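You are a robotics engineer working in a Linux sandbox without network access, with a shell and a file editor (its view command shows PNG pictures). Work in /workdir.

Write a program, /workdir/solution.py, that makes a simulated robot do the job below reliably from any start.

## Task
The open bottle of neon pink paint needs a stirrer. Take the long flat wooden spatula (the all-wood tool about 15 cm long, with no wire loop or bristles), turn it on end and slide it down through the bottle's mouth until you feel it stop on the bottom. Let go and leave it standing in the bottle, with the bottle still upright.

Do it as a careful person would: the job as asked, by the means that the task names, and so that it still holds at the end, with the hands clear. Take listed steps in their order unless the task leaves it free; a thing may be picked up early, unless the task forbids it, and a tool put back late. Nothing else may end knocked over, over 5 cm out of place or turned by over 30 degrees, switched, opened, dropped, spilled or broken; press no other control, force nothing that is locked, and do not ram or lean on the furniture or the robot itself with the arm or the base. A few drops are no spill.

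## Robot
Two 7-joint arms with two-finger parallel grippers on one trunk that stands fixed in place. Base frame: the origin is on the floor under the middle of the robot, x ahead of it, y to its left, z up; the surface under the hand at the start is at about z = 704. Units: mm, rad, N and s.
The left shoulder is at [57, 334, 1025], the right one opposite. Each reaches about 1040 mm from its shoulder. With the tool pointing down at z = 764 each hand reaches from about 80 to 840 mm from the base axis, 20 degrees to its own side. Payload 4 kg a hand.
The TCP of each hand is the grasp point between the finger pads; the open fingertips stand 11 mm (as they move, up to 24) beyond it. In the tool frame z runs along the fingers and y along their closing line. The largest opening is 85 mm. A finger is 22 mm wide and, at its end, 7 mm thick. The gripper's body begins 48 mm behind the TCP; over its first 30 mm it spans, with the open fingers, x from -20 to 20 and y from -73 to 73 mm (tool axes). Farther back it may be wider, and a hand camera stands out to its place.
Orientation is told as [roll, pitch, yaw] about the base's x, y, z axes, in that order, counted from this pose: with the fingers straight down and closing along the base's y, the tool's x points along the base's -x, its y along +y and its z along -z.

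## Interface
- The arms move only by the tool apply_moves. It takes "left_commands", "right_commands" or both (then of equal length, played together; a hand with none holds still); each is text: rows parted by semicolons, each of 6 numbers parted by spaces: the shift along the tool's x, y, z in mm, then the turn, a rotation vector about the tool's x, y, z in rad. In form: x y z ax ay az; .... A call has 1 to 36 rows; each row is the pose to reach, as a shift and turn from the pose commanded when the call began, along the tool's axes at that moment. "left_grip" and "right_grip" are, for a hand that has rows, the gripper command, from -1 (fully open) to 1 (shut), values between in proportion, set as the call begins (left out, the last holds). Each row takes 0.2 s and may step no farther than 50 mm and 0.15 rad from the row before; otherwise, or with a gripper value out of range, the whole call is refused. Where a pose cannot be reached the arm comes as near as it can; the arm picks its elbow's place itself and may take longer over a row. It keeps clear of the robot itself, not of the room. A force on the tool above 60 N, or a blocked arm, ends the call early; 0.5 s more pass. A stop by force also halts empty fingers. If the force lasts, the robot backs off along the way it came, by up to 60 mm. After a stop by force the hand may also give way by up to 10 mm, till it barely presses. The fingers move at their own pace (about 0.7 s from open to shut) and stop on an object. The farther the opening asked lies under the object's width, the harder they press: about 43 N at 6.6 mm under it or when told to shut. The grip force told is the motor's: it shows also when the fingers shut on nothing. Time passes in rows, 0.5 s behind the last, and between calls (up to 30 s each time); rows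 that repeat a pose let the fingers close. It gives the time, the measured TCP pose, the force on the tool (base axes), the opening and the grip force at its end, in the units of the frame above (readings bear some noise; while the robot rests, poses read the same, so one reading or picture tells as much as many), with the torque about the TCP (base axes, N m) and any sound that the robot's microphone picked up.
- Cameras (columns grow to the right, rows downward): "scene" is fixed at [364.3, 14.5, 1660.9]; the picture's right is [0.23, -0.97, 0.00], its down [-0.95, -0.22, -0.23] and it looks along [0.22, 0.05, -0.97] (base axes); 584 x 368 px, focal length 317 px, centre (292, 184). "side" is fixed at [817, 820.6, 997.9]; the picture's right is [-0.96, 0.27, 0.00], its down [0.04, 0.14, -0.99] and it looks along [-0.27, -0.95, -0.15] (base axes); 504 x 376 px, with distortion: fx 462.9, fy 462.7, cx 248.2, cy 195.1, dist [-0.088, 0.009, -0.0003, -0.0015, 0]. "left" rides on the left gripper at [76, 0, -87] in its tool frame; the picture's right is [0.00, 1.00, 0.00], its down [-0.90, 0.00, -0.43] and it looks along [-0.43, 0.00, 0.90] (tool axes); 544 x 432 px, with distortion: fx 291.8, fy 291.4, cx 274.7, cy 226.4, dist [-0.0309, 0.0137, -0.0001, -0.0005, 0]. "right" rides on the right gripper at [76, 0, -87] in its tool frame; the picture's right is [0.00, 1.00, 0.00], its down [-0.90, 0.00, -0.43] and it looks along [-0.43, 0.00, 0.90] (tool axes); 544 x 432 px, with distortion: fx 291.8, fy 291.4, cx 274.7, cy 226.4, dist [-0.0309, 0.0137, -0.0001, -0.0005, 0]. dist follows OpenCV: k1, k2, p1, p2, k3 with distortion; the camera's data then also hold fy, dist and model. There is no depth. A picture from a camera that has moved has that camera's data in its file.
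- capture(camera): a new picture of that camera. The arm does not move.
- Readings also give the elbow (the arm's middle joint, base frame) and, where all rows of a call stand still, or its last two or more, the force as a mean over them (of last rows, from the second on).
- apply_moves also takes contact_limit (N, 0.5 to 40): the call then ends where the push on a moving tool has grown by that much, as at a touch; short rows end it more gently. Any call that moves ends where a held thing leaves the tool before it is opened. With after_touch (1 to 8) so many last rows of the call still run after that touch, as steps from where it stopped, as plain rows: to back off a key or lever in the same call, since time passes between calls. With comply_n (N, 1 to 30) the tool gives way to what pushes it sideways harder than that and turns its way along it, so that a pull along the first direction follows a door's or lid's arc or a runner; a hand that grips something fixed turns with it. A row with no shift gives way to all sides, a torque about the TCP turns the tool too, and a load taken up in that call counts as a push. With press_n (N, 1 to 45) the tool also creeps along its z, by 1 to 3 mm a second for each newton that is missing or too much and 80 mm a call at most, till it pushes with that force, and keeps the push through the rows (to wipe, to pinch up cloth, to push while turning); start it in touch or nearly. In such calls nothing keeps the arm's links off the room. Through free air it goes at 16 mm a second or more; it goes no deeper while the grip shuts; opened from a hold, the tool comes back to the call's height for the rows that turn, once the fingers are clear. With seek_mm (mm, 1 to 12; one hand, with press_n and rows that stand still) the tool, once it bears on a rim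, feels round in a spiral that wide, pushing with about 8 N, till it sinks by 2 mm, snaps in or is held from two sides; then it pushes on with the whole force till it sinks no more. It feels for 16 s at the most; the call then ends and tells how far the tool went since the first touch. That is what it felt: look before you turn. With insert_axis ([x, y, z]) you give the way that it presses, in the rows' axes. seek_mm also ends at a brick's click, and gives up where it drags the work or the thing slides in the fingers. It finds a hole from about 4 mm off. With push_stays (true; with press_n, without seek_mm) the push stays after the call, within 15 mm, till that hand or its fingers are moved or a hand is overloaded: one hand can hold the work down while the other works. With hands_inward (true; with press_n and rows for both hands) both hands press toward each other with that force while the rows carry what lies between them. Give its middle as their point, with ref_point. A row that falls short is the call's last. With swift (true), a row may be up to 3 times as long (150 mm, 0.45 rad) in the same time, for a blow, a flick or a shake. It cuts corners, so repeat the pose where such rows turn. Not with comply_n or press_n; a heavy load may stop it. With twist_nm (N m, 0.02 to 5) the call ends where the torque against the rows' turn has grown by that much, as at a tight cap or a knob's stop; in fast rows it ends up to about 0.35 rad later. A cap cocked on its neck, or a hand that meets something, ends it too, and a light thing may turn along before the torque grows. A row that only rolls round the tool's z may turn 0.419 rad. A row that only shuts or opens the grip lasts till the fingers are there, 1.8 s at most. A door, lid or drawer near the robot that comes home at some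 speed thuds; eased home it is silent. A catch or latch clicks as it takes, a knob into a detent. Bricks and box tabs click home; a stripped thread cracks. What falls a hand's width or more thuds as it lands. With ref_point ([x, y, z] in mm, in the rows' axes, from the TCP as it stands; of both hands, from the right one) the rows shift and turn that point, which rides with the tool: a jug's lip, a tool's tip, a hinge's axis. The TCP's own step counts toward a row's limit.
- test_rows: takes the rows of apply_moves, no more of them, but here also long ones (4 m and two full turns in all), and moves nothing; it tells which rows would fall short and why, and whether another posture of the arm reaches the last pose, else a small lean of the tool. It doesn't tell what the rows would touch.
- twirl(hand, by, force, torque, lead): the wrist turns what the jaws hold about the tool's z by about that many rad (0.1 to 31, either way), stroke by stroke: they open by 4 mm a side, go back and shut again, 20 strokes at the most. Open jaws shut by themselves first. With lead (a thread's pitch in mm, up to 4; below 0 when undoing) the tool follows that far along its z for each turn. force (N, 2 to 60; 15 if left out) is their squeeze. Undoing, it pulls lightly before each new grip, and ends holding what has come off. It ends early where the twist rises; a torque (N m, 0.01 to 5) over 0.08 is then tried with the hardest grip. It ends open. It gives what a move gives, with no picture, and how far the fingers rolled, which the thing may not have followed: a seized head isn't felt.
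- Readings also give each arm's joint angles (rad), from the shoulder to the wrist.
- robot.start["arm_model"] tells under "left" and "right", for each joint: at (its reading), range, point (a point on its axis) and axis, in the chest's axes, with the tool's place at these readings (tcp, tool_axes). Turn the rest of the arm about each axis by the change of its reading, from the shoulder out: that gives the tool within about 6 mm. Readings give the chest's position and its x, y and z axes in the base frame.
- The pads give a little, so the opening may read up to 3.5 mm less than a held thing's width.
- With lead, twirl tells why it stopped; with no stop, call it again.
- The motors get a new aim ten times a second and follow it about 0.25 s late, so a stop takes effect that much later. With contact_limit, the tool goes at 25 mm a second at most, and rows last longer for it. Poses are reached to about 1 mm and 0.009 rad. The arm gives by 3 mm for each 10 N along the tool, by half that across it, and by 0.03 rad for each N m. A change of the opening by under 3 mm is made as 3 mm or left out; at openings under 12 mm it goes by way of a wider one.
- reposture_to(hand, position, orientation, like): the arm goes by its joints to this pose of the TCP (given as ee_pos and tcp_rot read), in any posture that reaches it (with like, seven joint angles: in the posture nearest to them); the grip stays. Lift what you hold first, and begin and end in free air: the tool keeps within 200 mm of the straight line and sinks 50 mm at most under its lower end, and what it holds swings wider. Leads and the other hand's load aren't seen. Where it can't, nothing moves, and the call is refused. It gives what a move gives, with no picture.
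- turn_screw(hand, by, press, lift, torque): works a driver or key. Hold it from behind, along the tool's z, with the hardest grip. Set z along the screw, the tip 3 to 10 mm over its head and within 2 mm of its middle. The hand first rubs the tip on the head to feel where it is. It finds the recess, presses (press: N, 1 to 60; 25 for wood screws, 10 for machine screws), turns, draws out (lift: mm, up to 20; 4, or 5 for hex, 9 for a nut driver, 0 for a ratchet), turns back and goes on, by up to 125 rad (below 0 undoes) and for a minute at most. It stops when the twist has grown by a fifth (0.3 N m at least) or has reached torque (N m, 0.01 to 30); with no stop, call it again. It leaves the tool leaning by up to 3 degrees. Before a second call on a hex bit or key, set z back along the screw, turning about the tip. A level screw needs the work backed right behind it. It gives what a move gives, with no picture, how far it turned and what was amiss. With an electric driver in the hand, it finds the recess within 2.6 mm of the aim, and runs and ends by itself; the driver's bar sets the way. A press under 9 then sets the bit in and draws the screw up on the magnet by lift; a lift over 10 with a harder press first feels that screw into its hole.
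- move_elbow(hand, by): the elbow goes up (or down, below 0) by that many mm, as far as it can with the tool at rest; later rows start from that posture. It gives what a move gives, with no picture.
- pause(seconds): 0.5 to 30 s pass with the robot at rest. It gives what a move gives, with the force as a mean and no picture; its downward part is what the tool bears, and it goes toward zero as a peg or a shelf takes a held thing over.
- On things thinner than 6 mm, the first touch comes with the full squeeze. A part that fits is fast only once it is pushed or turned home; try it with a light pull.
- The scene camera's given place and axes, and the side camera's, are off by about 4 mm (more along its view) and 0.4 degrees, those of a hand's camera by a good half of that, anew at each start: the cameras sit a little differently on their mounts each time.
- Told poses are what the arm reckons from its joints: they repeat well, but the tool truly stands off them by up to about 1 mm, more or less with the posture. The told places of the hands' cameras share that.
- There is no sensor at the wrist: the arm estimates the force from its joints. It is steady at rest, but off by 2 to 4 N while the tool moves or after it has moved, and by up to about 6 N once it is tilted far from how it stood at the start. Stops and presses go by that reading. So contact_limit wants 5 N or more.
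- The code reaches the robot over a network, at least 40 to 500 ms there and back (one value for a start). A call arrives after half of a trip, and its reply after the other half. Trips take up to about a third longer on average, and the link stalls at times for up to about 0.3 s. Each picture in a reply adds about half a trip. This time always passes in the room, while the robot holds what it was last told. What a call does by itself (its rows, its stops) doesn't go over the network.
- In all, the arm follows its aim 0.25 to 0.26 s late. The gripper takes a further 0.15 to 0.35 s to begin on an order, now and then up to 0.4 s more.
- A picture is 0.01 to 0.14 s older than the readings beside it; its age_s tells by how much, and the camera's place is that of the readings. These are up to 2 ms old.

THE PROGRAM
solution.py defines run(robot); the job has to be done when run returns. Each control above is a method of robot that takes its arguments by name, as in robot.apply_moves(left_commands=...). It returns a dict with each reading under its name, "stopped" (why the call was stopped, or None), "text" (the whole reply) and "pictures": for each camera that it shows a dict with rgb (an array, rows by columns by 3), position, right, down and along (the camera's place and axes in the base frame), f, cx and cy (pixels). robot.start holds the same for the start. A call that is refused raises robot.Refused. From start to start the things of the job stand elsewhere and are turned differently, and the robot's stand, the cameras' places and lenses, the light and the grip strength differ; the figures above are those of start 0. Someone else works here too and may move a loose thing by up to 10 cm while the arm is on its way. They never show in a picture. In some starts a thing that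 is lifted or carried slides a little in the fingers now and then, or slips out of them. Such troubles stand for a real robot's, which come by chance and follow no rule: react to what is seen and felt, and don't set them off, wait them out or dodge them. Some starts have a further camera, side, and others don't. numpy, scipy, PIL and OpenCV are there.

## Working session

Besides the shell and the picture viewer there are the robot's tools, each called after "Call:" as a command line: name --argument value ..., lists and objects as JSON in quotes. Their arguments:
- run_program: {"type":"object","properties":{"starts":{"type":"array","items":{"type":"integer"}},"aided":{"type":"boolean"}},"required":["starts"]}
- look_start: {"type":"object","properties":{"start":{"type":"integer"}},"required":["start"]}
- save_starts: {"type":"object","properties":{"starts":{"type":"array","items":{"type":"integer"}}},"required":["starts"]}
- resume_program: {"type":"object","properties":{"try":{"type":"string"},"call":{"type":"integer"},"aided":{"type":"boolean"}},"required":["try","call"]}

Start 0 reads:
time: 0.0
left_ee_pos: [518.1, 300.7, 945.8]
left_tcp_rot: [0.0, -0.002, 0.0]
left_ft_force: [0.0, 0.0, 0.0]
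left_ft_torque: [0.0, 0.0, 0.0]
left_opening: 85.2
left_grasp_force: 0.2
left_joint angles: [-0.599, 0.737, -1.161, 1.592, 0.698, 1.283, 2.464]
left_elbow: [285.0, 493.9, 1340.1]
right_ee_pos: [511.4, -183.7, 1017.9]
right_tcp_rot: [0.0, 0.0, 0.0]
right_ft_force: [0.0, 0.0, 0.0]
right_ft_torque: [0.0, 0.0, 0.0]
right_opening: 85.2
right_grasp_force: 0.0
right_joint angles: [-0.171, 0.539, -0.806, 1.395, 0.389, 1.368, 2.499]
right_elbow: [268.0, -373.1, 1387.9]
chest position: [-0.1, 0.0, 1024.8]
chest axes: [[1.0, -0.0002, 0.0], [0.0002, 1.0, 0.0], [0.0, 0.0, 1.0]]
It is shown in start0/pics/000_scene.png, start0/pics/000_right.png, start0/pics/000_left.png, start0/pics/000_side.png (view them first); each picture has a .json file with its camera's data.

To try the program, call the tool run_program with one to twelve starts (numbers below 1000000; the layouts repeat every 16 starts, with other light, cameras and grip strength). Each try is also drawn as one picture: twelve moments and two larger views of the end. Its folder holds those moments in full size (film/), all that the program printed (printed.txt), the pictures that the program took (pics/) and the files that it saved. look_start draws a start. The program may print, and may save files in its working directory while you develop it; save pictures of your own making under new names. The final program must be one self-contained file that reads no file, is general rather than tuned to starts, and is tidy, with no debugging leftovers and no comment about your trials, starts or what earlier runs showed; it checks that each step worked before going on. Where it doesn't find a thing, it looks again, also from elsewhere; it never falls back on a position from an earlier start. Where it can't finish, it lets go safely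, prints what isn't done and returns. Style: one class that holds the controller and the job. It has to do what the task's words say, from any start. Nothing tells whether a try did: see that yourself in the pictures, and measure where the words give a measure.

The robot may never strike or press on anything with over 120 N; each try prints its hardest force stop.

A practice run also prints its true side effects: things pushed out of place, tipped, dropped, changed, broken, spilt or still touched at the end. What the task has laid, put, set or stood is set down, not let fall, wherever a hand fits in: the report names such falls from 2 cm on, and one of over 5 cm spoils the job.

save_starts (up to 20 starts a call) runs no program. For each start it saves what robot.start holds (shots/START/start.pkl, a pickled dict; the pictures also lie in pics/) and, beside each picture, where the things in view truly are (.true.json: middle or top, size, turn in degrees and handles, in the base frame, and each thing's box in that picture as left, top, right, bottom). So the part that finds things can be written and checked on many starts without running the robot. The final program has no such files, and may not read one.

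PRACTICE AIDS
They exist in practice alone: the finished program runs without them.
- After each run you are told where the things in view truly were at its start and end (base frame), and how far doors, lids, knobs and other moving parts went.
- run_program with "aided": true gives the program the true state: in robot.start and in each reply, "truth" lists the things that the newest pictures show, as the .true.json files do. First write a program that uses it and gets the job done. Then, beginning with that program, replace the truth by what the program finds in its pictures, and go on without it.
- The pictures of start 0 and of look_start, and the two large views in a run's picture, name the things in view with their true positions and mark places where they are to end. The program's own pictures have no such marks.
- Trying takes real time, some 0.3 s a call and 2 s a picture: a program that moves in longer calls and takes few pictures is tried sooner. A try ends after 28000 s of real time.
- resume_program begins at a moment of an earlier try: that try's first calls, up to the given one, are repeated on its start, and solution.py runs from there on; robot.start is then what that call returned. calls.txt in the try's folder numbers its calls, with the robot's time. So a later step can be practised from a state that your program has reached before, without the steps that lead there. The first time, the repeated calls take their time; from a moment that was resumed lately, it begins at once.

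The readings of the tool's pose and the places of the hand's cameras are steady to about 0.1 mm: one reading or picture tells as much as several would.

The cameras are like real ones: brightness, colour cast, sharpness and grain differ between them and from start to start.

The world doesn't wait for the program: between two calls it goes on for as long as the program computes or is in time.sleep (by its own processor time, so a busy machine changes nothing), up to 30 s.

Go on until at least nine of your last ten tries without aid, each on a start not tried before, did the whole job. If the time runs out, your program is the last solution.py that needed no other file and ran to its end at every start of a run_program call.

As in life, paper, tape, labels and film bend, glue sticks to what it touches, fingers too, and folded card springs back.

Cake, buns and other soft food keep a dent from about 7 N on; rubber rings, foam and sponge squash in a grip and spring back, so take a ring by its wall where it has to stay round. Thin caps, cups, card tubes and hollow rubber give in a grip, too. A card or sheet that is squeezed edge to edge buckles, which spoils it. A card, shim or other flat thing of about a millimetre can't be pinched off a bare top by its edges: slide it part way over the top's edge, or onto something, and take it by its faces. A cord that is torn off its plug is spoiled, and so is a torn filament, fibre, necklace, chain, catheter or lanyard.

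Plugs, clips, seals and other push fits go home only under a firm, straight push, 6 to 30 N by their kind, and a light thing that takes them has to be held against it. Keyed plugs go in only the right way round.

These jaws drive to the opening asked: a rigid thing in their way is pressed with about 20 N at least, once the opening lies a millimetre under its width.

```bash
cd /workdir; ls -laR . | head -50; cat start0/pics/*.json; nproc; free -g; python3 -c "import cv2, scipy, numpy; print(cv2.__version__, scipy.__version__, numpy.__version__)"; pip list 2>/dev/null
```

```text
.:
total 16
drwxr-xr-x  4 agent agent 4096 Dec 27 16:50 .
drwxr-xr-x 22 root  root  4096 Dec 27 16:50 ..
drwxr-xr-x  2 agent agent 4096 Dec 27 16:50 pics
drwxr-xr-x  3 agent agent 4096 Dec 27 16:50 start0

./pics:
total 8
drwxr-xr-x 2 agent agent 4096 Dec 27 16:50 .
drwxr-xr-x 4 agent agent 4096 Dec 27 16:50 ..

./start0:
total 12
drwxr-xr-x 3 agent agent 4096 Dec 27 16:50 .
drwxr-xr-x 4 agent agent 4096 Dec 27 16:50 ..
drwxr-xr-x 2 agent agent 4096 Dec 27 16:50 pics

./start0/pics:
total 1356
drwxr-xr-x 2 agent agent   4096 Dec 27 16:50 .
drwxr-xr-x 3 agent agent   4096 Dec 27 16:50 ..
-rw-r--r-- 1 agent agent    267 Jan  1  1970 000_left.json
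-rw-r--r-- 1 agent agent 344835 Jan  1  1970 000_left.png
-rw-r--r-- 1 agent agent    274 Jan  1  1970 000_right.json
-rw-r--r-- 1 agent agent 342666 Jan  1  1970 000_right.png
-rw-r--r-- 1 agent agent    194 Jan  1  1970 000_scene.json
-rw-r--r-- 1 agent agent 388988 Jan  1  1970 000_scene.png
-rw-r--r-- 1 agent agent    273 Jan  1  1970 000_side.json
-rw-r--r-- 1 agent agent 280569 Jan  1  1970 000_side.png
{"position": [442.2, 300.3, 1033.5], "right": [-0.0021, 1.0, 0.0], "down": [0.9019, 0.002, 0.432], "along": [0.432, 0.0009, -0.9019], "f": 291.8, "cx": 274.7, "cy": 226.4, "fy": 291.4, "dist": [-0.0309, 0.0137, -0.0001, -0.0005, 0], "model": "radial", "age_s": 0.024}{"position": [436.0, -183.2, 1105.0], "right": [-0.0014, 1.0, 0.0003], "down": [0.9023, 0.0011, 0.4311], "along": [0.4311, 0.0009, -0.9023], "f": 291.8, "cx": 274.7, "cy": 226.4, "fy": 291.4, "dist": [-0.0309, 0.0137, -0.0001, -0.0005, 0], "model": "radial", "age_s": 0.032}{"position": [364.3, 14.5, 1660.9], "right": [0.2311, -0.9729, 0.0], "down": [-0.9467, -0.2248, -0.2306], "along": [0.2244, 0.0533, -0.973], "f": 317.2, "cx": 292.0, "cy": 184.0, "age_s": 0.024}{"position": [817.0, 820.6, 997.9], "right": [-0.9624, 0.2718, 0.0], "down": [0.0399, 0.1412, -0.9892], "along": [-0.2689, -0.9519, -0.1467], "f": 462.9, "cx": 248.2, "cy": 195.1, "fy": 462.7, "dist": [-0.088, 0.009, -0.0003, -0.0015, 0], "model": "radial", "age_s": 0.039}2
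               total        used        free      shared  buff/cache   available
Mem:               3           0           3           0           0           3
Swap:              0           0           0
4.12.0 1.16.1 2.3.5
```

View /workdir/start0/pics/000_scene.png

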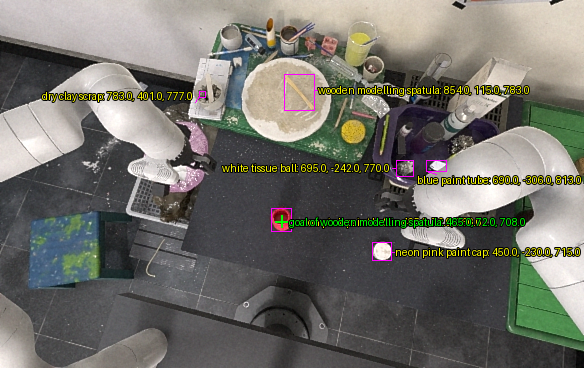

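View /workdir/start0/pics/000_right.png

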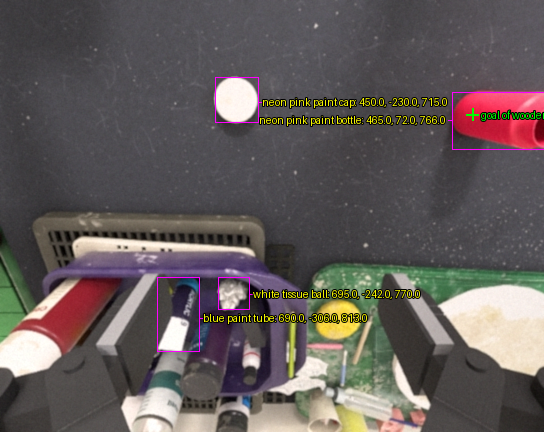

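View /workdir/start0/pics/000_left.png

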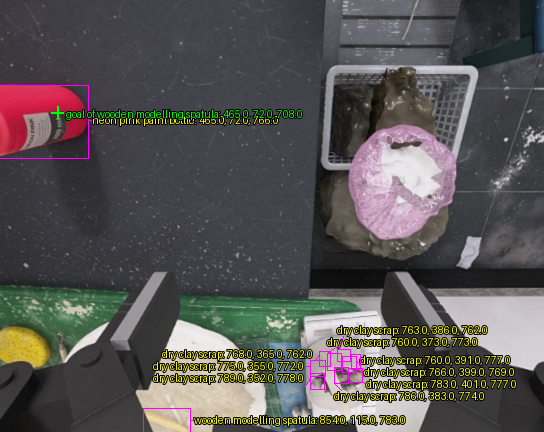

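View /workdir/start0/pics/000_side.png

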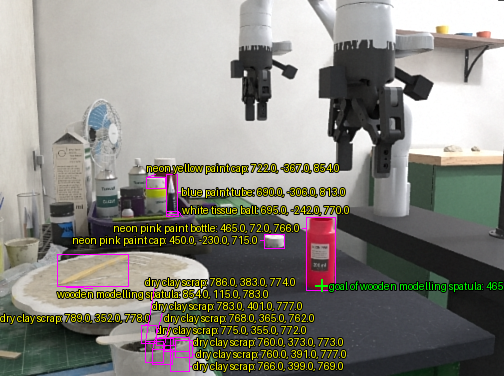

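Call:
save_starts --starts '[0,1,2,3,4,5,6,7,8,9,10,11,12,13,14,15]'

```text
shots/0: start.pkl, pics/000_scene.true.json, pics/000_right.true.json, pics/000_left.true.json, pics/000_side.true.json
shots/1: start.pkl, pics/000_scene.true.json, pics/000_right.true.json, pics/000_left.true.json, pics/000_side.true.json
shots/2: start.pkl, pics/000_scene.true.json, pics/000_right.true.json, pics/000_left.true.json, pics/000_side.true.json
shots/3: start.pkl, pics/000_scene.true.json, pics/000_right.true.json, pics/000_left.true.json, pics/000_side.true.json
shots/4: start.pkl, pics/000_scene.true.json, pics/000_right.true.json, pics/000_left.true.json, pics/000_side.true.json
shots/5: start.pkl, pics/000_scene.true.json, pics/000_right.true.json, pics/000_left.true.json, pics/000_side.true.json
shots/6: start.pkl, pics/000_scene.true.json, pics/000_right.true.json, pics/000_left.true.json, pics/000_side.true.json
shots/7: start.pkl, pics/000_scene.true.json, pics/000_right.true.json, pics/000_left.true.json, pics/000_side.true.json
shots/8: start.pkl, pics/000_scene.true.json, pics/000_right.true.json, pics/000_left.true.json, pics/000_side.true.json
shots/9: start.pkl, pics/000_scene.true.json, pics/000_right.true.json, pics/000_left.true.json, pics/000_side.true.json
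shots/10: start.pkl, pics/000_scene.true.json, pics/000_right.true.json, pics/000_left.true.json, pics/000_side.true.json
shots/11: start.pkl, pics/000_scene.true.json, pics/000_right.true.json, pics/000_left.true.json, pics/000_side.true.json
shots/12: start.pkl, pics/000_scene.true.json, pics/000_right.true.json, pics/000_left.true.json, pics/000_side.true.json
shots/13: start.pkl, pics/000_scene.true.json, pics/000_right.true.json, pics/000_left.true.json, pics/000_side.true.json
shots/14: start.pkl, pics/000_scene.true.json, pics/000_right.true.json, pics/000_left.true.json, pics/000_side.true.json
shots/15: start.pkl, pics/000_scene.true.json, pics/000_right.true.json, pics/000_left.true.json, pics/000_side.true.json
```

```bash
cd /workdir; ls -R shots/0; cat shots/0/pics/000_scene.true.json; echo; python3 -c "
import pickle
d=pickle.load(open('shots/0/start.pkl','rb'))
for k,v in d.items():
    if k=='pictures':
        for c,p in v.items(): print(c,{a:(b if a!='rgb' else b.shape) for a,b in p.items()})
    else: print(k,':',v)
"
```

```text
shots/0:
pics
start.pkl

shots/0/pics:
000_left.json
000_left.png
000_left.true.json
000_right.json
000_right.png
000_right.true.json
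000_scene.json
000_scene.png
000_scene.true.json
000_side.json
000_side.png
000_side.true.json
{"time_s": 0.0, "things": [{"name": "wooden modelling spatula", "centre": [854.0, 115.0, 783.0], "size": [150.0, 14.0, 6.0], "yaw": -129.0, "tilt": 0, "foot_top_z": [780.0, 786.0], "box": [284, 74, 314, 110]}, {"name": "pink paint", "top": [465.0, 72.0, 708.0], "size": [34.0, 34.0], "yaw": -159.0}, {"name": "neon pink paint bottle", "centre": [465.0, 72.0, 766.0], "size": [52.0, 52.0, 125.0], "yaw": -159.0, "tilt": 0, "foot_top_z": [704.0, 829.0], "box": [271, 208, 291, 231]}, {"name": "blue paint tube", "centre": [690.0, -306.0, 813.0], "size": [43.0, 30.0, 128.0], "yaw": -98.0, "tilt": 180, "foot_top_z": [749.0, 877.0], "box": [426, 160, 446, 171]}, {"name": "dry clay scrap", "centre": [760.0, 373.0, 773.0], "size": [19.0, 17.0, 13.0], "yaw": -155.0, "tilt": 23, "foot_top_z": [763.0, 783.0]}, {"name": "neon pink paint cap", "centre": [450.0, -230.0, 715.0], "size": [50.0, 50.0, 22.0], "yaw": -90.0, "tilt": 0, "foot_top_z": [704.0, 726.0], "box": [372, 242, 391, 260]}, {"name": "dry clay scrap", "centre": [760.0, 391.0, 777.0], "size": [19.0, 16.0, 13.0], "yaw": 135.0, "tilt": 55, "foot_top_z": [766.0, 788.0]}, {"name": "dry clay scrap", "centre": [775.0, 355.0, 772.0], "size": [20.0, 17.0, 13.0], "yaw": -115.0, "tilt": 29, "foot_top_z": [761.0, 784.0]}, {"name": "dry clay scrap", "centre": [768.0, 365.0, 762.0], "size": [19.0, 17.0, 13.0], "yaw": -148.0, "tilt": 0, "foot_top_z": [756.0, 769.0]}, {"name": "dry clay scrap", "centre": [763.0, 386.0, 762.0], "size": [19.0, 17.0, 13.0], "yaw": 163.0, "tilt": 0, "foot_top_z": [756.0, 769.0]}, {"name": "white tissue ball", "centre": [695.0, -242.0, 770.0], "size": [40.0, 42.0, 62.0], "yaw": -90.0, "tilt": 0, "foot_top_z": [739.0, 801.0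], "box": [396, 160, 413, 176]}, {"name": "dry clay scrap", "centre": [766.0, 399.0, 769.0], "size": [19.0, 17.0, 13.0], "yaw": 132.0, "tilt": 41, "foot_top_z": [756.0, 783.0]}, {"name": "neon yellow paint cap", "centre": [722.0, -367.0, 854.0], "size": [49.0, 49.0, 24.0], "yaw": -90.0, "tilt": 0, "foot_top_z": [842.0, 866.0]}, {"name": "dry clay scrap", "centre": [789.0, 352.0, 778.0], "size": [19.0, 16.0, 13.0], "yaw": -14.0, "tilt": 50, "foot_top_z": [765.0, 791.0]}, {"name": "dry clay scrap", "centre": [783.0, 401.0, 777.0], "size": [20.0, 17.0, 13.0], "yaw": 108.0, "tilt": 26, "foot_top_z": [765.0, 788.0], "box": [199, 91, 205, 97]}, {"name": "dry clay scrap", "centre": [786.0, 383.0, 774.0], "size": [20.0, 18.0, 13.0], "yaw": -61.0, "tilt": 15, "foot_top_z": [765.0, 783.0]}]}
stopped : None
text : time: 0.0
left_ee_pos: [518.1, 300.7, 945.8]
left_tcp_rot: [0.0, -0.002, 0.0]
left_ft_force: [0.0, 0.0, 0.0]
left_ft_torque: [0.0, 0.0, 0.0]
left_opening: 85.2
left_grasp_force: 0.2
left_joint angles: [-0.599, 0.737, -1.161, 1.592, 0.698, 1.283, 2.464]
left_elbow: [285.0, 493.9, 1340.1]
right_ee_pos: [511.4, -183.7, 1017.9]
right_tcp_rot: [0.0, 0.0, 0.0]
right_ft_force: [0.0, 0.0, 0.0]
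right_ft_torque: [0.0, 0.0, 0.0]
right_opening: 85.2
right_grasp_force: 0.0
right_joint angles: [-0.171, 0.539, -0.806, 1.395, 0.389, 1.368, 2.499]
right_elbow: [268.0, -373.1, 1387.9]
chest position: [-0.1, 0.0, 1024.8]
chest axes: [[1.0, -0.0002, 0.0], [0.0002, 1.0, 0.0], [0.0, 0.0, 1.0]]
time : 0.0
left_ee_pos : [518.1, 300.7, 945.8]
left_tcp_rot : [0.0, -0.002, 0.0]
left_ft_force : [0.0, 0.0, 0.0]
left_ft_torque : [0.0, 0.0, 0.0]
left_opening : 85.2
left_grasp_force : 0.2
left_joint angles : [-0.599, 0.737, -1.161, 1.592, 0.698, 1.283, 2.464]
left_elbow : [285.0, 493.9, 1340.1]
right_ee_pos : [511.4, -183.7, 1017.9]
right_tcp_rot : [0.0, 0.0, 0.0]
right_ft_force : [0.0, 0.0, 0.0]
right_ft_torque : [0.0, 0.0, 0.0]
right_opening : 85.2
right_grasp_force : 0.0
right_joint angles : [-0.171, 0.539, -0.806, 1.395, 0.389, 1.368, 2.499]
right_elbow : [268.0, -373.1, 1387.9]
chest position : [-0.1, 0.0, 1024.8]
chest axes : [[1.0, -0.0002, 0.0], [0.0002, 1.0, 0.0], [0.0, 0.0, 1.0]]
scene {'position': array([ 364.3,   14.5, 1660.9]), 'right': array([ 0.2311, -0.9729,  0.    ]), 'down': array([-0.9467, -0.2248, -0.2306]), 'along': array([ 0.2244,  0.0533, -0.973 ]), 'f': 317.2, 'cx': 292.0, 'cy': 184.0, 'age_s': 0.024, 'rgb': (368, 584, 3)}
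right {'position': array([ 436. , -183.2, 1105. ]), 'right': array([-1.4e-03,  1.0e+00,  3.0e-04]), 'down': array([0.9023, 0.0011, 0.4311]), 'along': array([ 4.311e-01,  9.000e-04, -9.023e-01]), 'f': 291.8, 'cx': 274.7, 'cy': 226.4, 'fy': 291.4, 'dist': array([-0.0309,  0.0137, -0.0001, -0.0005,  0.    ]), 'model': 'radial', 'age_s': 0.032, 'rgb': (432, 544, 3)}
left {'position': array([ 442.2,  300.3, 1033.5]), 'right': array([-0.0021,  1.    ,  0.    ]), 'down': array([0.9019, 0.002 , 0.432 ]), 'along': array([ 4.320e-01,  9.000e-04, -9.019e-01]), 'f': 291.8, 'cx': 274.7, 'cy': 226.4, 'fy': 291.4, 'dist': array([-0.0309,  0.0137, -0.0001, -0.0005,  0.    ]), 'model': 'radial', 'age_s': 0.024, 'rgb': (432, 544, 3)}
side {'position': array([817. , 820.6, 997.9]), 'right': array([-0.9624,  0.2718,  0.    ]), 'down': array([ 0.0399,  0.1412, -0.9892]), 'along': array([-0.2689, -0.9519, -0.1467]), 'f': 462.9, 'cx': 248.2, 'cy': 195.1, 'fy': 462.7, 'dist': array([-0.088 ,  0.009 , -0.0003, -0.0015,  0.    ]), 'model': 'radial', 'age_s': 0.039, 'rgb': (376, 504, 3)}
arm_model : {'left': {'at': [-0.59812, 0.73635, -1.16152, 1.59209, 0.69813, 1.28264, 2.46493], 'range': [[-3.05433, 3.05433], [-2.19911, 2.19911], [-3.05433, 3.05433], [0.03491, 2.53073], [-3.05433, 3.05433], [-2.04204, 2.04204], [-3.05433, 3.05433]], 'point': [[60.0, 330.0, -128.4], [57.0, 334.4, 0.0], [170.2, 419.3, 155.9], [284.8, 494.3, 315.7], [438.6, 364.7, 260.6], [517.7, 301.0, 230.6], [517.8, 300.8, 63.2]], 'axis': [[0.0, 0.0, -1.0], [-0.563, 0.8264, 0.0], [0.5551, 0.3782, 0.7409], [0.3376, 0.7116, -0.6162], [0.7482, -0.6001, -0.283], [0.6258, 0.78, 0.0005], [0.0013, -0.0004, -1.0]], 'slides': [False, False, False, False, False, False, False], 'tcp': [518.0, 300.7, -78.9], 'tool_axes': [[-1.0, -0.0004, -0.0013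], [-0.0004, 1.0, -0.0004], [0.0013, -0.0004, -1.0]]}, 'right': {'at': [-0.17034, 0.54018, -0.80704, 1.39539, 0.38886, 1.36869, 2.49949], 'range': [[-3.05433, 3.05433], [-2.19911, 2.19911], [-3.05433, 3.05433], [0.03491, 2.53073], [-3.05433, 3.05433], [-2.04204, 2.04204], [-3.05433, 3.05433]], 'point': [[60.0, -330.0, -128.4], [59.1, -335.3, 0.0], [164.6, -359.9, 180.4], [268.1, -373.3, 363.2], [428.5, -246.0, 323.8], [511.5, -183.7, 302.6], [511.5, -183.6, 135.1]], 'axis': [[0.0, 0.0, 1.0], [0.1696, 0.9855, 0.0], [-0.5068, 0.0872, -0.8576], [-0.4932, 0.7867, 0.3714], [-0.7847, -0.5866, 0.2005], [-0.5987, 0.8009, 0.0], [-0.0002, -0.0001, 1.0]], 'slides': [False, False, False, False, False, False, False], 'tcp': [511.5, -183.5, -6.9], 'tool_axes': [[-1.0, 0.0002, -0.0002], [0.0002, 1.0, 0.0001], [0.0002, 0.0001, -1.0]]}}
```

```bash
cd /workdir; python3 -c "
import json,pickle
for s in range(16):
    d=pickle.load(open(f'shots/{s}/start.pkl','rb'))
    t=json.load(open(f'shots/{s}/pics/000_scene.true.json'))
    print(s,d['left_ee_pos'],d['right_ee_pos'],list(d['pictures']), d['pictures']['scene']['position'])
    tt=t if isinstance(t,list) else t.get('things',t)
    for o in tt:
        if 'spatula' in str(o) or 'pink' in str(o): print('   ',o)
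"
```

```text
0 [518.1, 300.7, 945.8] [511.4, -183.7, 1017.9] ['scene', 'right', 'left', 'side'] [ 364.3   14.5 1660.9]
    {'name': 'wooden modelling spatula', 'centre': [854.0, 115.0, 783.0], 'size': [150.0, 14.0, 6.0], 'yaw': -129.0, 'tilt': 0, 'foot_top_z': [780.0, 786.0], 'box': [284, 74, 314, 110]}
    {'name': 'pink paint', 'top': [465.0, 72.0, 708.0], 'size': [34.0, 34.0], 'yaw': -159.0}
    {'name': 'neon pink paint bottle', 'centre': [465.0, 72.0, 766.0], 'size': [52.0, 52.0, 125.0], 'yaw': -159.0, 'tilt': 0, 'foot_top_z': [704.0, 829.0], 'box': [271, 208, 291, 231]}
    {'name': 'neon pink paint cap', 'centre': [450.0, -230.0, 715.0], 'size': [50.0, 50.0, 22.0], 'yaw': -90.0, 'tilt': 0, 'foot_top_z': [704.0, 726.0], 'box': [372, 242, 391, 260]}
1 [488.7, 236.7, 993.8] [513.8, -177.4, 959.8] ['scene', 'right', 'left', 'side'] [ 383.7 -128.8 1725.2]
    {'name': 'wooden modelling spatula', 'centre': [864.0, 161.0, 783.0], 'size': [150.0, 14.0, 6.0], 'yaw': -157.0, 'tilt': 0, 'foot_top_z': [780.0, 786.0], 'box': [412, 79, 454, 124]}
    {'name': 'pink paint', 'top': [368.0, -9.0, 708.0], 'size': [34.0, 34.0], 'yaw': -177.0}
    {'name': 'neon pink paint cap', 'centre': [450.0, -180.0, 715.0], 'size': [50.0, 50.0, 22.0], 'yaw': -90.0, 'tilt': 0, 'foot_top_z': [704.0, 726.0], 'box': [320, 310, 343, 334]}
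    {'name': 'neon pink paint bottle', 'centre': [368.0, -9.0, 766.0], 'size': [52.0, 52.0, 125.0], 'yaw': -177.0, 'tilt': 0, 'foot_top_z': [704.0, 829.0], 'box': [249, 246, 276, 276]}
2 [493.1, 228.5, 998.0] [550.9, -206.8, 940.6] ['scene', 'right', 'left', 'side'] [ 613.8  -25.7 2013.4]
    {'name': 'wooden modelling spatula', 'centre': [757.0, 109.0, 783.0], 'size': [150.0, 14.0, 6.0], 'yaw': 171.0, 'tilt': 0, 'foot_top_z': [780.0, 786.0], 'box': [357, 244, 368, 306]}
    {'name': 'pink paint', 'top': [482.0, -114.0, 708.0], 'size': [34.0, 34.0], 'yaw': 99.0}
    {'name': 'neon pink paint bottle', 'centre': [482.0, -114.0, 766.0], 'size': [52.0, 52.0, 125.0], 'yaw': 99.0, 'tilt': 0, 'foot_top_z': [704.0, 829.0], 'box': [234, 176, 258, 200]}
    {'name': 'neon pink paint cap', 'centre': [400.0, -280.0, 715.0], 'size': [50.0, 50.0, 22.0], 'yaw': -90.0, 'tilt': 0, 'foot_top_z': [704.0, 726.0], 'box': [168, 165, 188, 184]}
3 [535.4, 326.8, 968.6] [456.5, -55.8, 945.3] ['scene', 'right', 'left', 'side'] [ 474.4  179.8 1689.9]
    {'name': 'wooden modelling spatula', 'centre': [819.0, 263.0, 783.0], 'size': [150.0, 14.0, 6.0], 'yaw': 42.0, 'tilt': 0, 'foot_top_z': [780.0, 786.0], 'box': [95, 122, 176, 138]}
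    {'name': 'pink paint', 'top': [478.0, 46.0, 708.0], 'size': [34.0, 34.0], 'yaw': 9.0}
    {'name': 'neon pink paint bottle', 'centre': [478.0, 46.0, 766.0], 'size': [52.0, 52.0, 125.0], 'yaw': 9.0, 'tilt': 0, 'foot_top_z': [704.0, 829.0], 'box': [332, 178, 366, 211]}
    {'name': 'neon pink paint cap', 'centre': [400.0, -180.0, 715.0], 'size': [50.0, 50.0, 22.0], 'yaw': -90.0, 'tilt': 0, 'foot_top_z': [704.0, 726.0], 'box': [451, 160, 460, 166]}
4 [512.3, 446.8, 1028.9] [375.5, -22.5, 1005.0] ['scene', 'right', 'left', 'side'] [ 841.1  141.8 1632. ]
    {'name': 'wooden modelling spatula', 'centre': [805.0, 257.0, 783.0], 'size': [150.0, 14.0, 6.0], 'yaw': 167.0, 'tilt': 0, 'foot_top_z': [780.0, 786.0], 'box': [339, 252, 348, 326]}
    {'name': 'pink paint', 'top': [550.0, 107.0, 708.0], 'size': [34.0, 34.0], 'yaw': -96.0}
    {'name': 'neon pink paint bottle', 'centre': [550.0, 107.0, 766.0], 'size': [52.0, 52.0, 125.0], 'yaw': -96.0, 'tilt': 0, 'foot_top_z': [704.0, 829.0], 'box': [248, 166, 273, 202]}
    {'name': 'neon pink paint cap', 'centre': [450.0, -180.0, 715.0], 'size': [50.0, 50.0, 22.0], 'yaw': -90.0, 'tilt': 0, 'foot_top_z': [704.0, 726.0], 'box': [132, 156, 155, 177]}
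5 [509.7, 185.8, 993.6] [525.0, -140.0, 1005.2] ['scene', 'right', 'left', 'side'] [ 697.3  -60.7 1570.6]
    {'name': 'wooden modelling spatula', 'centre': [715.0, 154.0, 783.0], 'size': [150.0, 14.0, 6.0], 'yaw': -69.0, 'tilt': 0, 'foot_top_z': [780.0, 786.0], 'box': [387, 217, 443, 294]}
    {'name': 'pink paint', 'top': [604.0, -92.0, 708.0], 'size': [34.0, 34.0], 'yaw': -115.0}
    {'name': 'neon pink paint bottle', 'centre': [604.0, -92.0, 766.0], 'size': [52.0, 52.0, 125.0], 'yaw': -115.0, 'tilt': 0, 'foot_top_z': [704.0, 829.0], 'box': [225, 258, 264, 296]}
    {'name': 'neon pink paint cap', 'centre': [400.0, -230.0, 715.0], 'size': [50.0, 50.0, 22.0], 'yaw': -90.0, 'tilt': 0, 'foot_top_z': [704.0, 726.0]}
6 [557.1, 287.7, 968.6] [500.8, -209.8, 974.2] ['scene', 'right', 'left', 'side'] [ 765.3   -5.2 1654.4]
    {'name': 'wooden modelling spatula', 'centre': [936.0, 87.0, 783.0], 'size': [150.0, 14.0, 6.0], 'yaw': 32.0, 'tilt': 0, 'foot_top_z': [780.0, 786.0], 'box': [330, 259, 382, 304]}
    {'name': 'pink paint', 'top': [653.0, -11.0, 708.0], 'size': [34.0, 34.0], 'yaw': 174.0}
    {'name': 'neon pink paint cap', 'centre': [500.0, -280.0, 715.0], 'size': [50.0, 50.0, 22.0], 'yaw': -90.0, 'tilt': 0, 'foot_top_z': [704.0, 726.0], 'box': [144, 145, 167, 166]}
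    {'name': 'neon pink paint bottle', 'centre': [653.0, -11.0, 766.0], 'size': [52.0, 52.0, 125.0], 'yaw': 174.0, 'tilt': 0, 'foot_top_z': [704.0, 829.0], 'box': [263, 164, 287, 190]}
7 [542.6, 314.9, 965.5] [455.3, -64.4, 935.0] ['scene', 'right', 'left', 'side'] [ 786.1   81.6 1628. ]
    {'name': 'wooden modelling spatula', 'centre': [777.0, 207.0, 783.0], 'size': [150.0, 14.0, 6.0], 'yaw': 2.0, 'tilt': 0, 'foot_top_z': [780.0, 786.0], 'box': [341, 257, 363, 331]}
    {'name': 'pink paint', 'top': [536.0, 23.0, 708.0], 'size': [34.0, 34.0], 'yaw': -43.0}
    {'name': 'neon pink paint bottle', 'centre': [536.0, 23.0, 766.0], 'size': [52.0, 52.0, 125.0], 'yaw': -43.0, 'tilt': 0, 'foot_top_z': [704.0, 829.0], 'box': [230, 178, 258, 213]}
    {'name': 'neon pink paint cap', 'centre': [450.0, -230.0, 715.0], 'size': [50.0, 50.0, 22.0], 'yaw': -90.0, 'tilt': 0, 'foot_top_z': [704.0, 726.0], 'box': [122, 173, 147, 196]}
8 [602.3, 218.0, 938.2] [491.6, -231.4, 1006.4] ['scene', 'right', 'left', 'side'] [ 717.9  -62.2 1606.5]
    {'name': 'wooden modelling spatula', 'centre': [744.0, 88.0, 783.0], 'size': [150.0, 14.0, 6.0], 'yaw': -48.0, 'tilt': 0, 'foot_top_z': [780.0, 786.0], 'box': [352, 260, 396, 331]}
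    {'name': 'pink paint', 'top': [535.0, -138.0, 708.0], 'size': [34.0, 34.0], 'yaw': 159.0}
    {'name': 'neon pink paint bottle', 'centre': [535.0, -138.0, 766.0], 'size': [52.0, 52.0, 125.0], 'yaw': 159.0, 'tilt': 0, 'foot_top_z': [704.0, 829.0], 'box': [212, 198, 246, 234]}
9 [510.1, 364.5, 1014.7] [516.0, -170.8, 986.9] ['scene', 'right', 'left', 'side'] [ 457.9  112.  1705.8]
    {'name': 'wooden modelling spatula', 'centre': [815.0, 122.0, 783.0], 'size': [150.0, 14.0, 6.0], 'yaw': 22.0, 'tilt': 0, 'foot_top_z': [780.0, 786.0], 'box': [113, 81, 188, 113]}
    {'name': 'pink paint', 'top': [419.0, 41.0, 708.0], 'size': [34.0, 34.0], 'yaw': -67.0}
    {'name': 'neon pink paint cap', 'centre': [400.0, -230.0, 715.0], 'size': [50.0, 50.0, 22.0], 'yaw': -90.0, 'tilt': 0, 'foot_top_z': [704.0, 726.0], 'box': [421, 105, 449, 132]}
10 [513.2, 372.3, 1000.4] [513.8, -178.4, 1023.1] ['scene', 'right', 'left', 'side'] [ 547.1   -6.7 1710.1]
    {'name': 'wooden modelling spatula', 'centre': [783.0, 264.0, 783.0], 'size': [150.0, 14.0, 6.0], 'yaw': -87.0, 'tilt': 0, 'foot_top_z': [780.0, 786.0], 'box': [446, 162, 485, 225]}
    {'name': 'pink paint', 'top': [434.0, -96.0, 708.0], 'size': [34.0, 34.0], 'yaw': 27.0}
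    {'name': 'neon pink paint bottle', 'centre': [434.0, -96.0, 766.0], 'size': [52.0, 52.0, 125.0], 'yaw': 27.0, 'tilt': 0, 'foot_top_z': [704.0, 829.0], 'box': [204, 227, 237, 254]}
    {'name': 'neon pink paint cap', 'centre': [450.0, -180.0, 715.0], 'size': [50.0, 50.0, 22.0], 'yaw': -90.0, 'tilt': 0, 'foot_top_z': [704.0, 726.0], 'box': [195, 265, 220, 290]}
11 [566.4, 268.9, 958.6] [533.2, -104.3, 927.0] ['scene', 'right', 'left', 'side'] [ 417.1  142.1 2092.9]
    {'name': 'wooden modelling spatula', 'centre': [798.0, 215.0, 783.0], 'size': [150.0, 14.0, 6.0], 'yaw': -54.0, 'tilt': 0, 'foot_top_z': [780.0, 786.0], 'box': [147, 154, 154, 211]}
    {'name': 'pink paint', 'top': [375.0, -73.0, 708.0], 'size': [34.0, 34.0], 'yaw': -66.0}
    {'name': 'neon pink paint bottle', 'centre': [375.0, -73.0, 766.0], 'size': [52.0, 52.0, 125.0], 'yaw': -66.0, 'tilt': 0, 'foot_top_z': [704.0, 829.0], 'box': [335, 164, 358, 188]}
12 [479.9, 255.4, 1011.4] [524.0, -142.6, 1020.5] ['scene', 'right', 'left', 'side'] [ 413.8 -136.4 1709.9]
    {'name': 'wooden modelling spatula', 'centre': [811.0, 113.0, 783.0], 'size': [150.0, 14.0, 6.0], 'yaw': -31.0, 'tilt': 0, 'foot_top_z': [780.0, 786.0], 'box': [424, 138, 499, 163]}
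    {'name': 'pink paint', 'top': [356.0, -15.0, 708.0], 'size': [34.0, 34.0], 'yaw': 104.0}
    {'name': 'neon pink paint cap', 'centre': [450.0, -230.0, 715.0], 'size': [50.0, 50.0, 22.0], 'yaw': -90.0, 'tilt': 0, 'foot_top_z': [704.0, 726.0], 'box': [307, 359, 329, 368]}
    {'name': 'neon pink paint bottle', 'centre': [356.0, -15.0, 766.0], 'size': [52.0, 52.0, 125.0], 'yaw': 104.0, 'tilt': 0, 'foot_top_z': [704.0, 829.0], 'box': [229, 250, 261, 284]}
13 [531.5, 332.7, 941.9] [533.7, -106.5, 988.4] ['scene', 'right', 'left', 'side'] [ 797.2  196.3 1644.2]
    {'name': 'wooden modelling spatula', 'centre': [818.0, 130.0, 783.0], 'size': [150.0, 14.0, 6.0], 'yaw': 73.0, 'tilt': 0, 'foot_top_z': [780.0, 786.0], 'box': [239, 309, 292, 351]}
    {'name': 'pink paint', 'top': [407.0, 32.0, 708.0], 'size': [34.0, 34.0], 'yaw': 66.0}
    {'name': 'neon pink paint bottle', 'centre': [407.0, 32.0, 766.0], 'size': [52.0, 52.0, 125.0], 'yaw': 66.0, 'tilt': 0, 'foot_top_z': [704.0, 829.0], 'box': [268, 147, 288, 182]}
    {'name': 'neon pink paint cap', 'centre': [500.0, -280.0, 715.0], 'size': [50.0, 50.0, 22.0], 'yaw': -90.0, 'tilt': 0, 'foot_top_z': [704.0, 726.0], 'box': [158, 163, 177, 181]}
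14 [539.1, 251.1, 991.5] [527.5, -130.9, 985.3] ['scene', 'right', 'left', 'side'] [ 480.2  163.5 1645.5]
    {'name': 'wooden modelling spatula', 'centre': [805.0, 29.0, 783.0], 'size': [150.0, 14.0, 6.0], 'yaw': 130.0, 'tilt': 0, 'foot_top_z': [780.0, 786.0], 'box': [133, 117, 162, 194]}
    {'name': 'pink paint', 'top': [492.0, 64.0, 708.0], 'size': [34.0, 34.0], 'yaw': -148.0}
    {'name': 'neon pink paint bottle', 'centre': [492.0, 64.0, 766.0], 'size': [52.0, 52.0, 125.0], 'yaw': -148.0, 'tilt': 0, 'foot_top_z': [704.0, 829.0], 'box': [292, 214, 324, 250]}
    {'name': 'neon pink paint cap', 'centre': [450.0, -280.0, 715.0], 'size': [50.0, 50.0, 22.0], 'yaw': -90.0, 'tilt': 0, 'foot_top_z': [704.0, 726.0], 'box': [370, 68, 397, 90]}
15 [517.9, 353.4, 974.4] [534.8, -96.7, 956.6] ['scene', 'right', 'left', 'side'] [ 400.3   47.8 1680.7]
    {'name': 'wooden modelling spatula', 'centre': [806.0, 211.0, 783.0], 'size': [150.0, 14.0, 6.0], 'yaw': -170.0, 'tilt': 0, 'foot_top_z': [780.0, 786.0], 'box': [329, 64, 357, 109]}
    {'name': 'pink paint', 'top': [435.0, 100.0, 708.0], 'size': [34.0, 34.0], 'yaw': 63.0}
    {'name': 'neon pink paint cap', 'centre': [450.0, -180.0, 715.0], 'size': [50.0, 50.0, 22.0], 'yaw': -90.0, 'tilt': 0, 'foot_top_z': [704.0, 726.0], 'box': [361, 273, 382, 293]}
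    {'name': 'neon pink paint bottle', 'centre': [435.0, 100.0, 766.0], 'size': [52.0, 52.0, 125.0], 'yaw': 63.0, 'tilt': 0, 'foot_top_z': [704.0, 829.0], 'box': [275, 206, 297, 229]}
```

```bash
cd /workdir; mkdir -p dev; cat > dev/mont.py <<'E'
import pickle,cv2,numpy as np,sys
cam=sys.argv[1]
for k,grp in enumerate([range(0,8),range(8,16)]):
    tiles=[]
    for s in grp:
        d=pickle.load(open(f'shots/{s}/start.pkl','rb'))
        im=d['pictures'][cam]['rgb'][:,:,::-1].copy()
        print(s,cam,im.shape,d['pictures'][cam]['f'])
        t=np.zeros((480,640,3),np.uint8)
        sc=min(640/im.shape[1],480/im.shape[0])
        im=cv2.resize(im,None,fx=sc,fy=sc,interpolation=cv2.INTER_AREA)
        t[:im.shape[0],:im.shape[1]]=im
        cv2.putText(t,str(s),(5,25),0,0.8,(0,255,255),2)
        tiles.append(t)
    tiles.append(np.zeros_like(t))
    cv2.imwrite(f'dev/m_{cam}{k}.png',np.vstack([np.hstack(tiles[i*3:i*3+3]) for i in range(3)]))
E
python3 dev/mont.py scene; python3 dev/mont.py left; python3 dev/mont.py side
```

```text
0 scene (368, 584, 3) 317.2
1 scene (368, 584, 3) 458.3
2 scene (368, 584, 3) 505.5
3 scene (368, 584, 3) 505.5
4 scene (368, 584, 3) 394.2
5 scene (368, 584, 3) 505.5
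6 scene (368, 584, 3) 375.5
7 scene (368, 584, 3) 408.3
8 scene (368, 584, 3) 438.8
9 scene (368, 584, 3) 505.5
10 scene (368, 584, 3) 462.4
11 scene (368, 584, 3) 505.5
12 scene (368, 584, 3) 505.5
13 scene (368, 584, 3) 347.8
14 scene (368, 584, 3) 505.5
15 scene (368, 584, 3) 349.9
0 left (432, 544, 3) 291.8
1 left (432, 544, 3) 291.8
2 left (432, 544, 3) 291.8
3 left (432, 544, 3) 291.8
4 left (432, 544, 3) 291.8
5 left (432, 544, 3) 291.8
6 left (432, 544, 3) 291.8
7 left (432, 544, 3) 291.8
8 left (432, 544, 3) 291.8
9 left (432, 544, 3) 291.8
10 left (432, 544, 3) 291.8
11 left (432, 544, 3) 291.8
12 left (432, 544, 3) 291.8
13 left (432, 544, 3) 291.8
14 left (432, 544, 3) 291.8
15 left (432, 544, 3) 291.8
0 side (376, 504, 3) 462.9
1 side (376, 504, 3) 475.2
2 side (376, 504, 3) 475.2
3 side (376, 504, 3) 475.2
4 side (376, 504, 3) 475.2
5 side (376, 504, 3) 475.2
6 side (376, 504, 3) 441.4
7 side (376, 504, 3) 464.2
8 side (376, 504, 3) 475.2
9 side (376, 504, 3) 461.7
10 side (376, 504, 3) 475.2
11 side (376, 504, 3) 475.2
12 side (376, 504, 3) 436.1
13 side (376, 504, 3) 422.0
14 side (376, 504, 3) 475.2
15 side (376, 504, 3) 475.2
```

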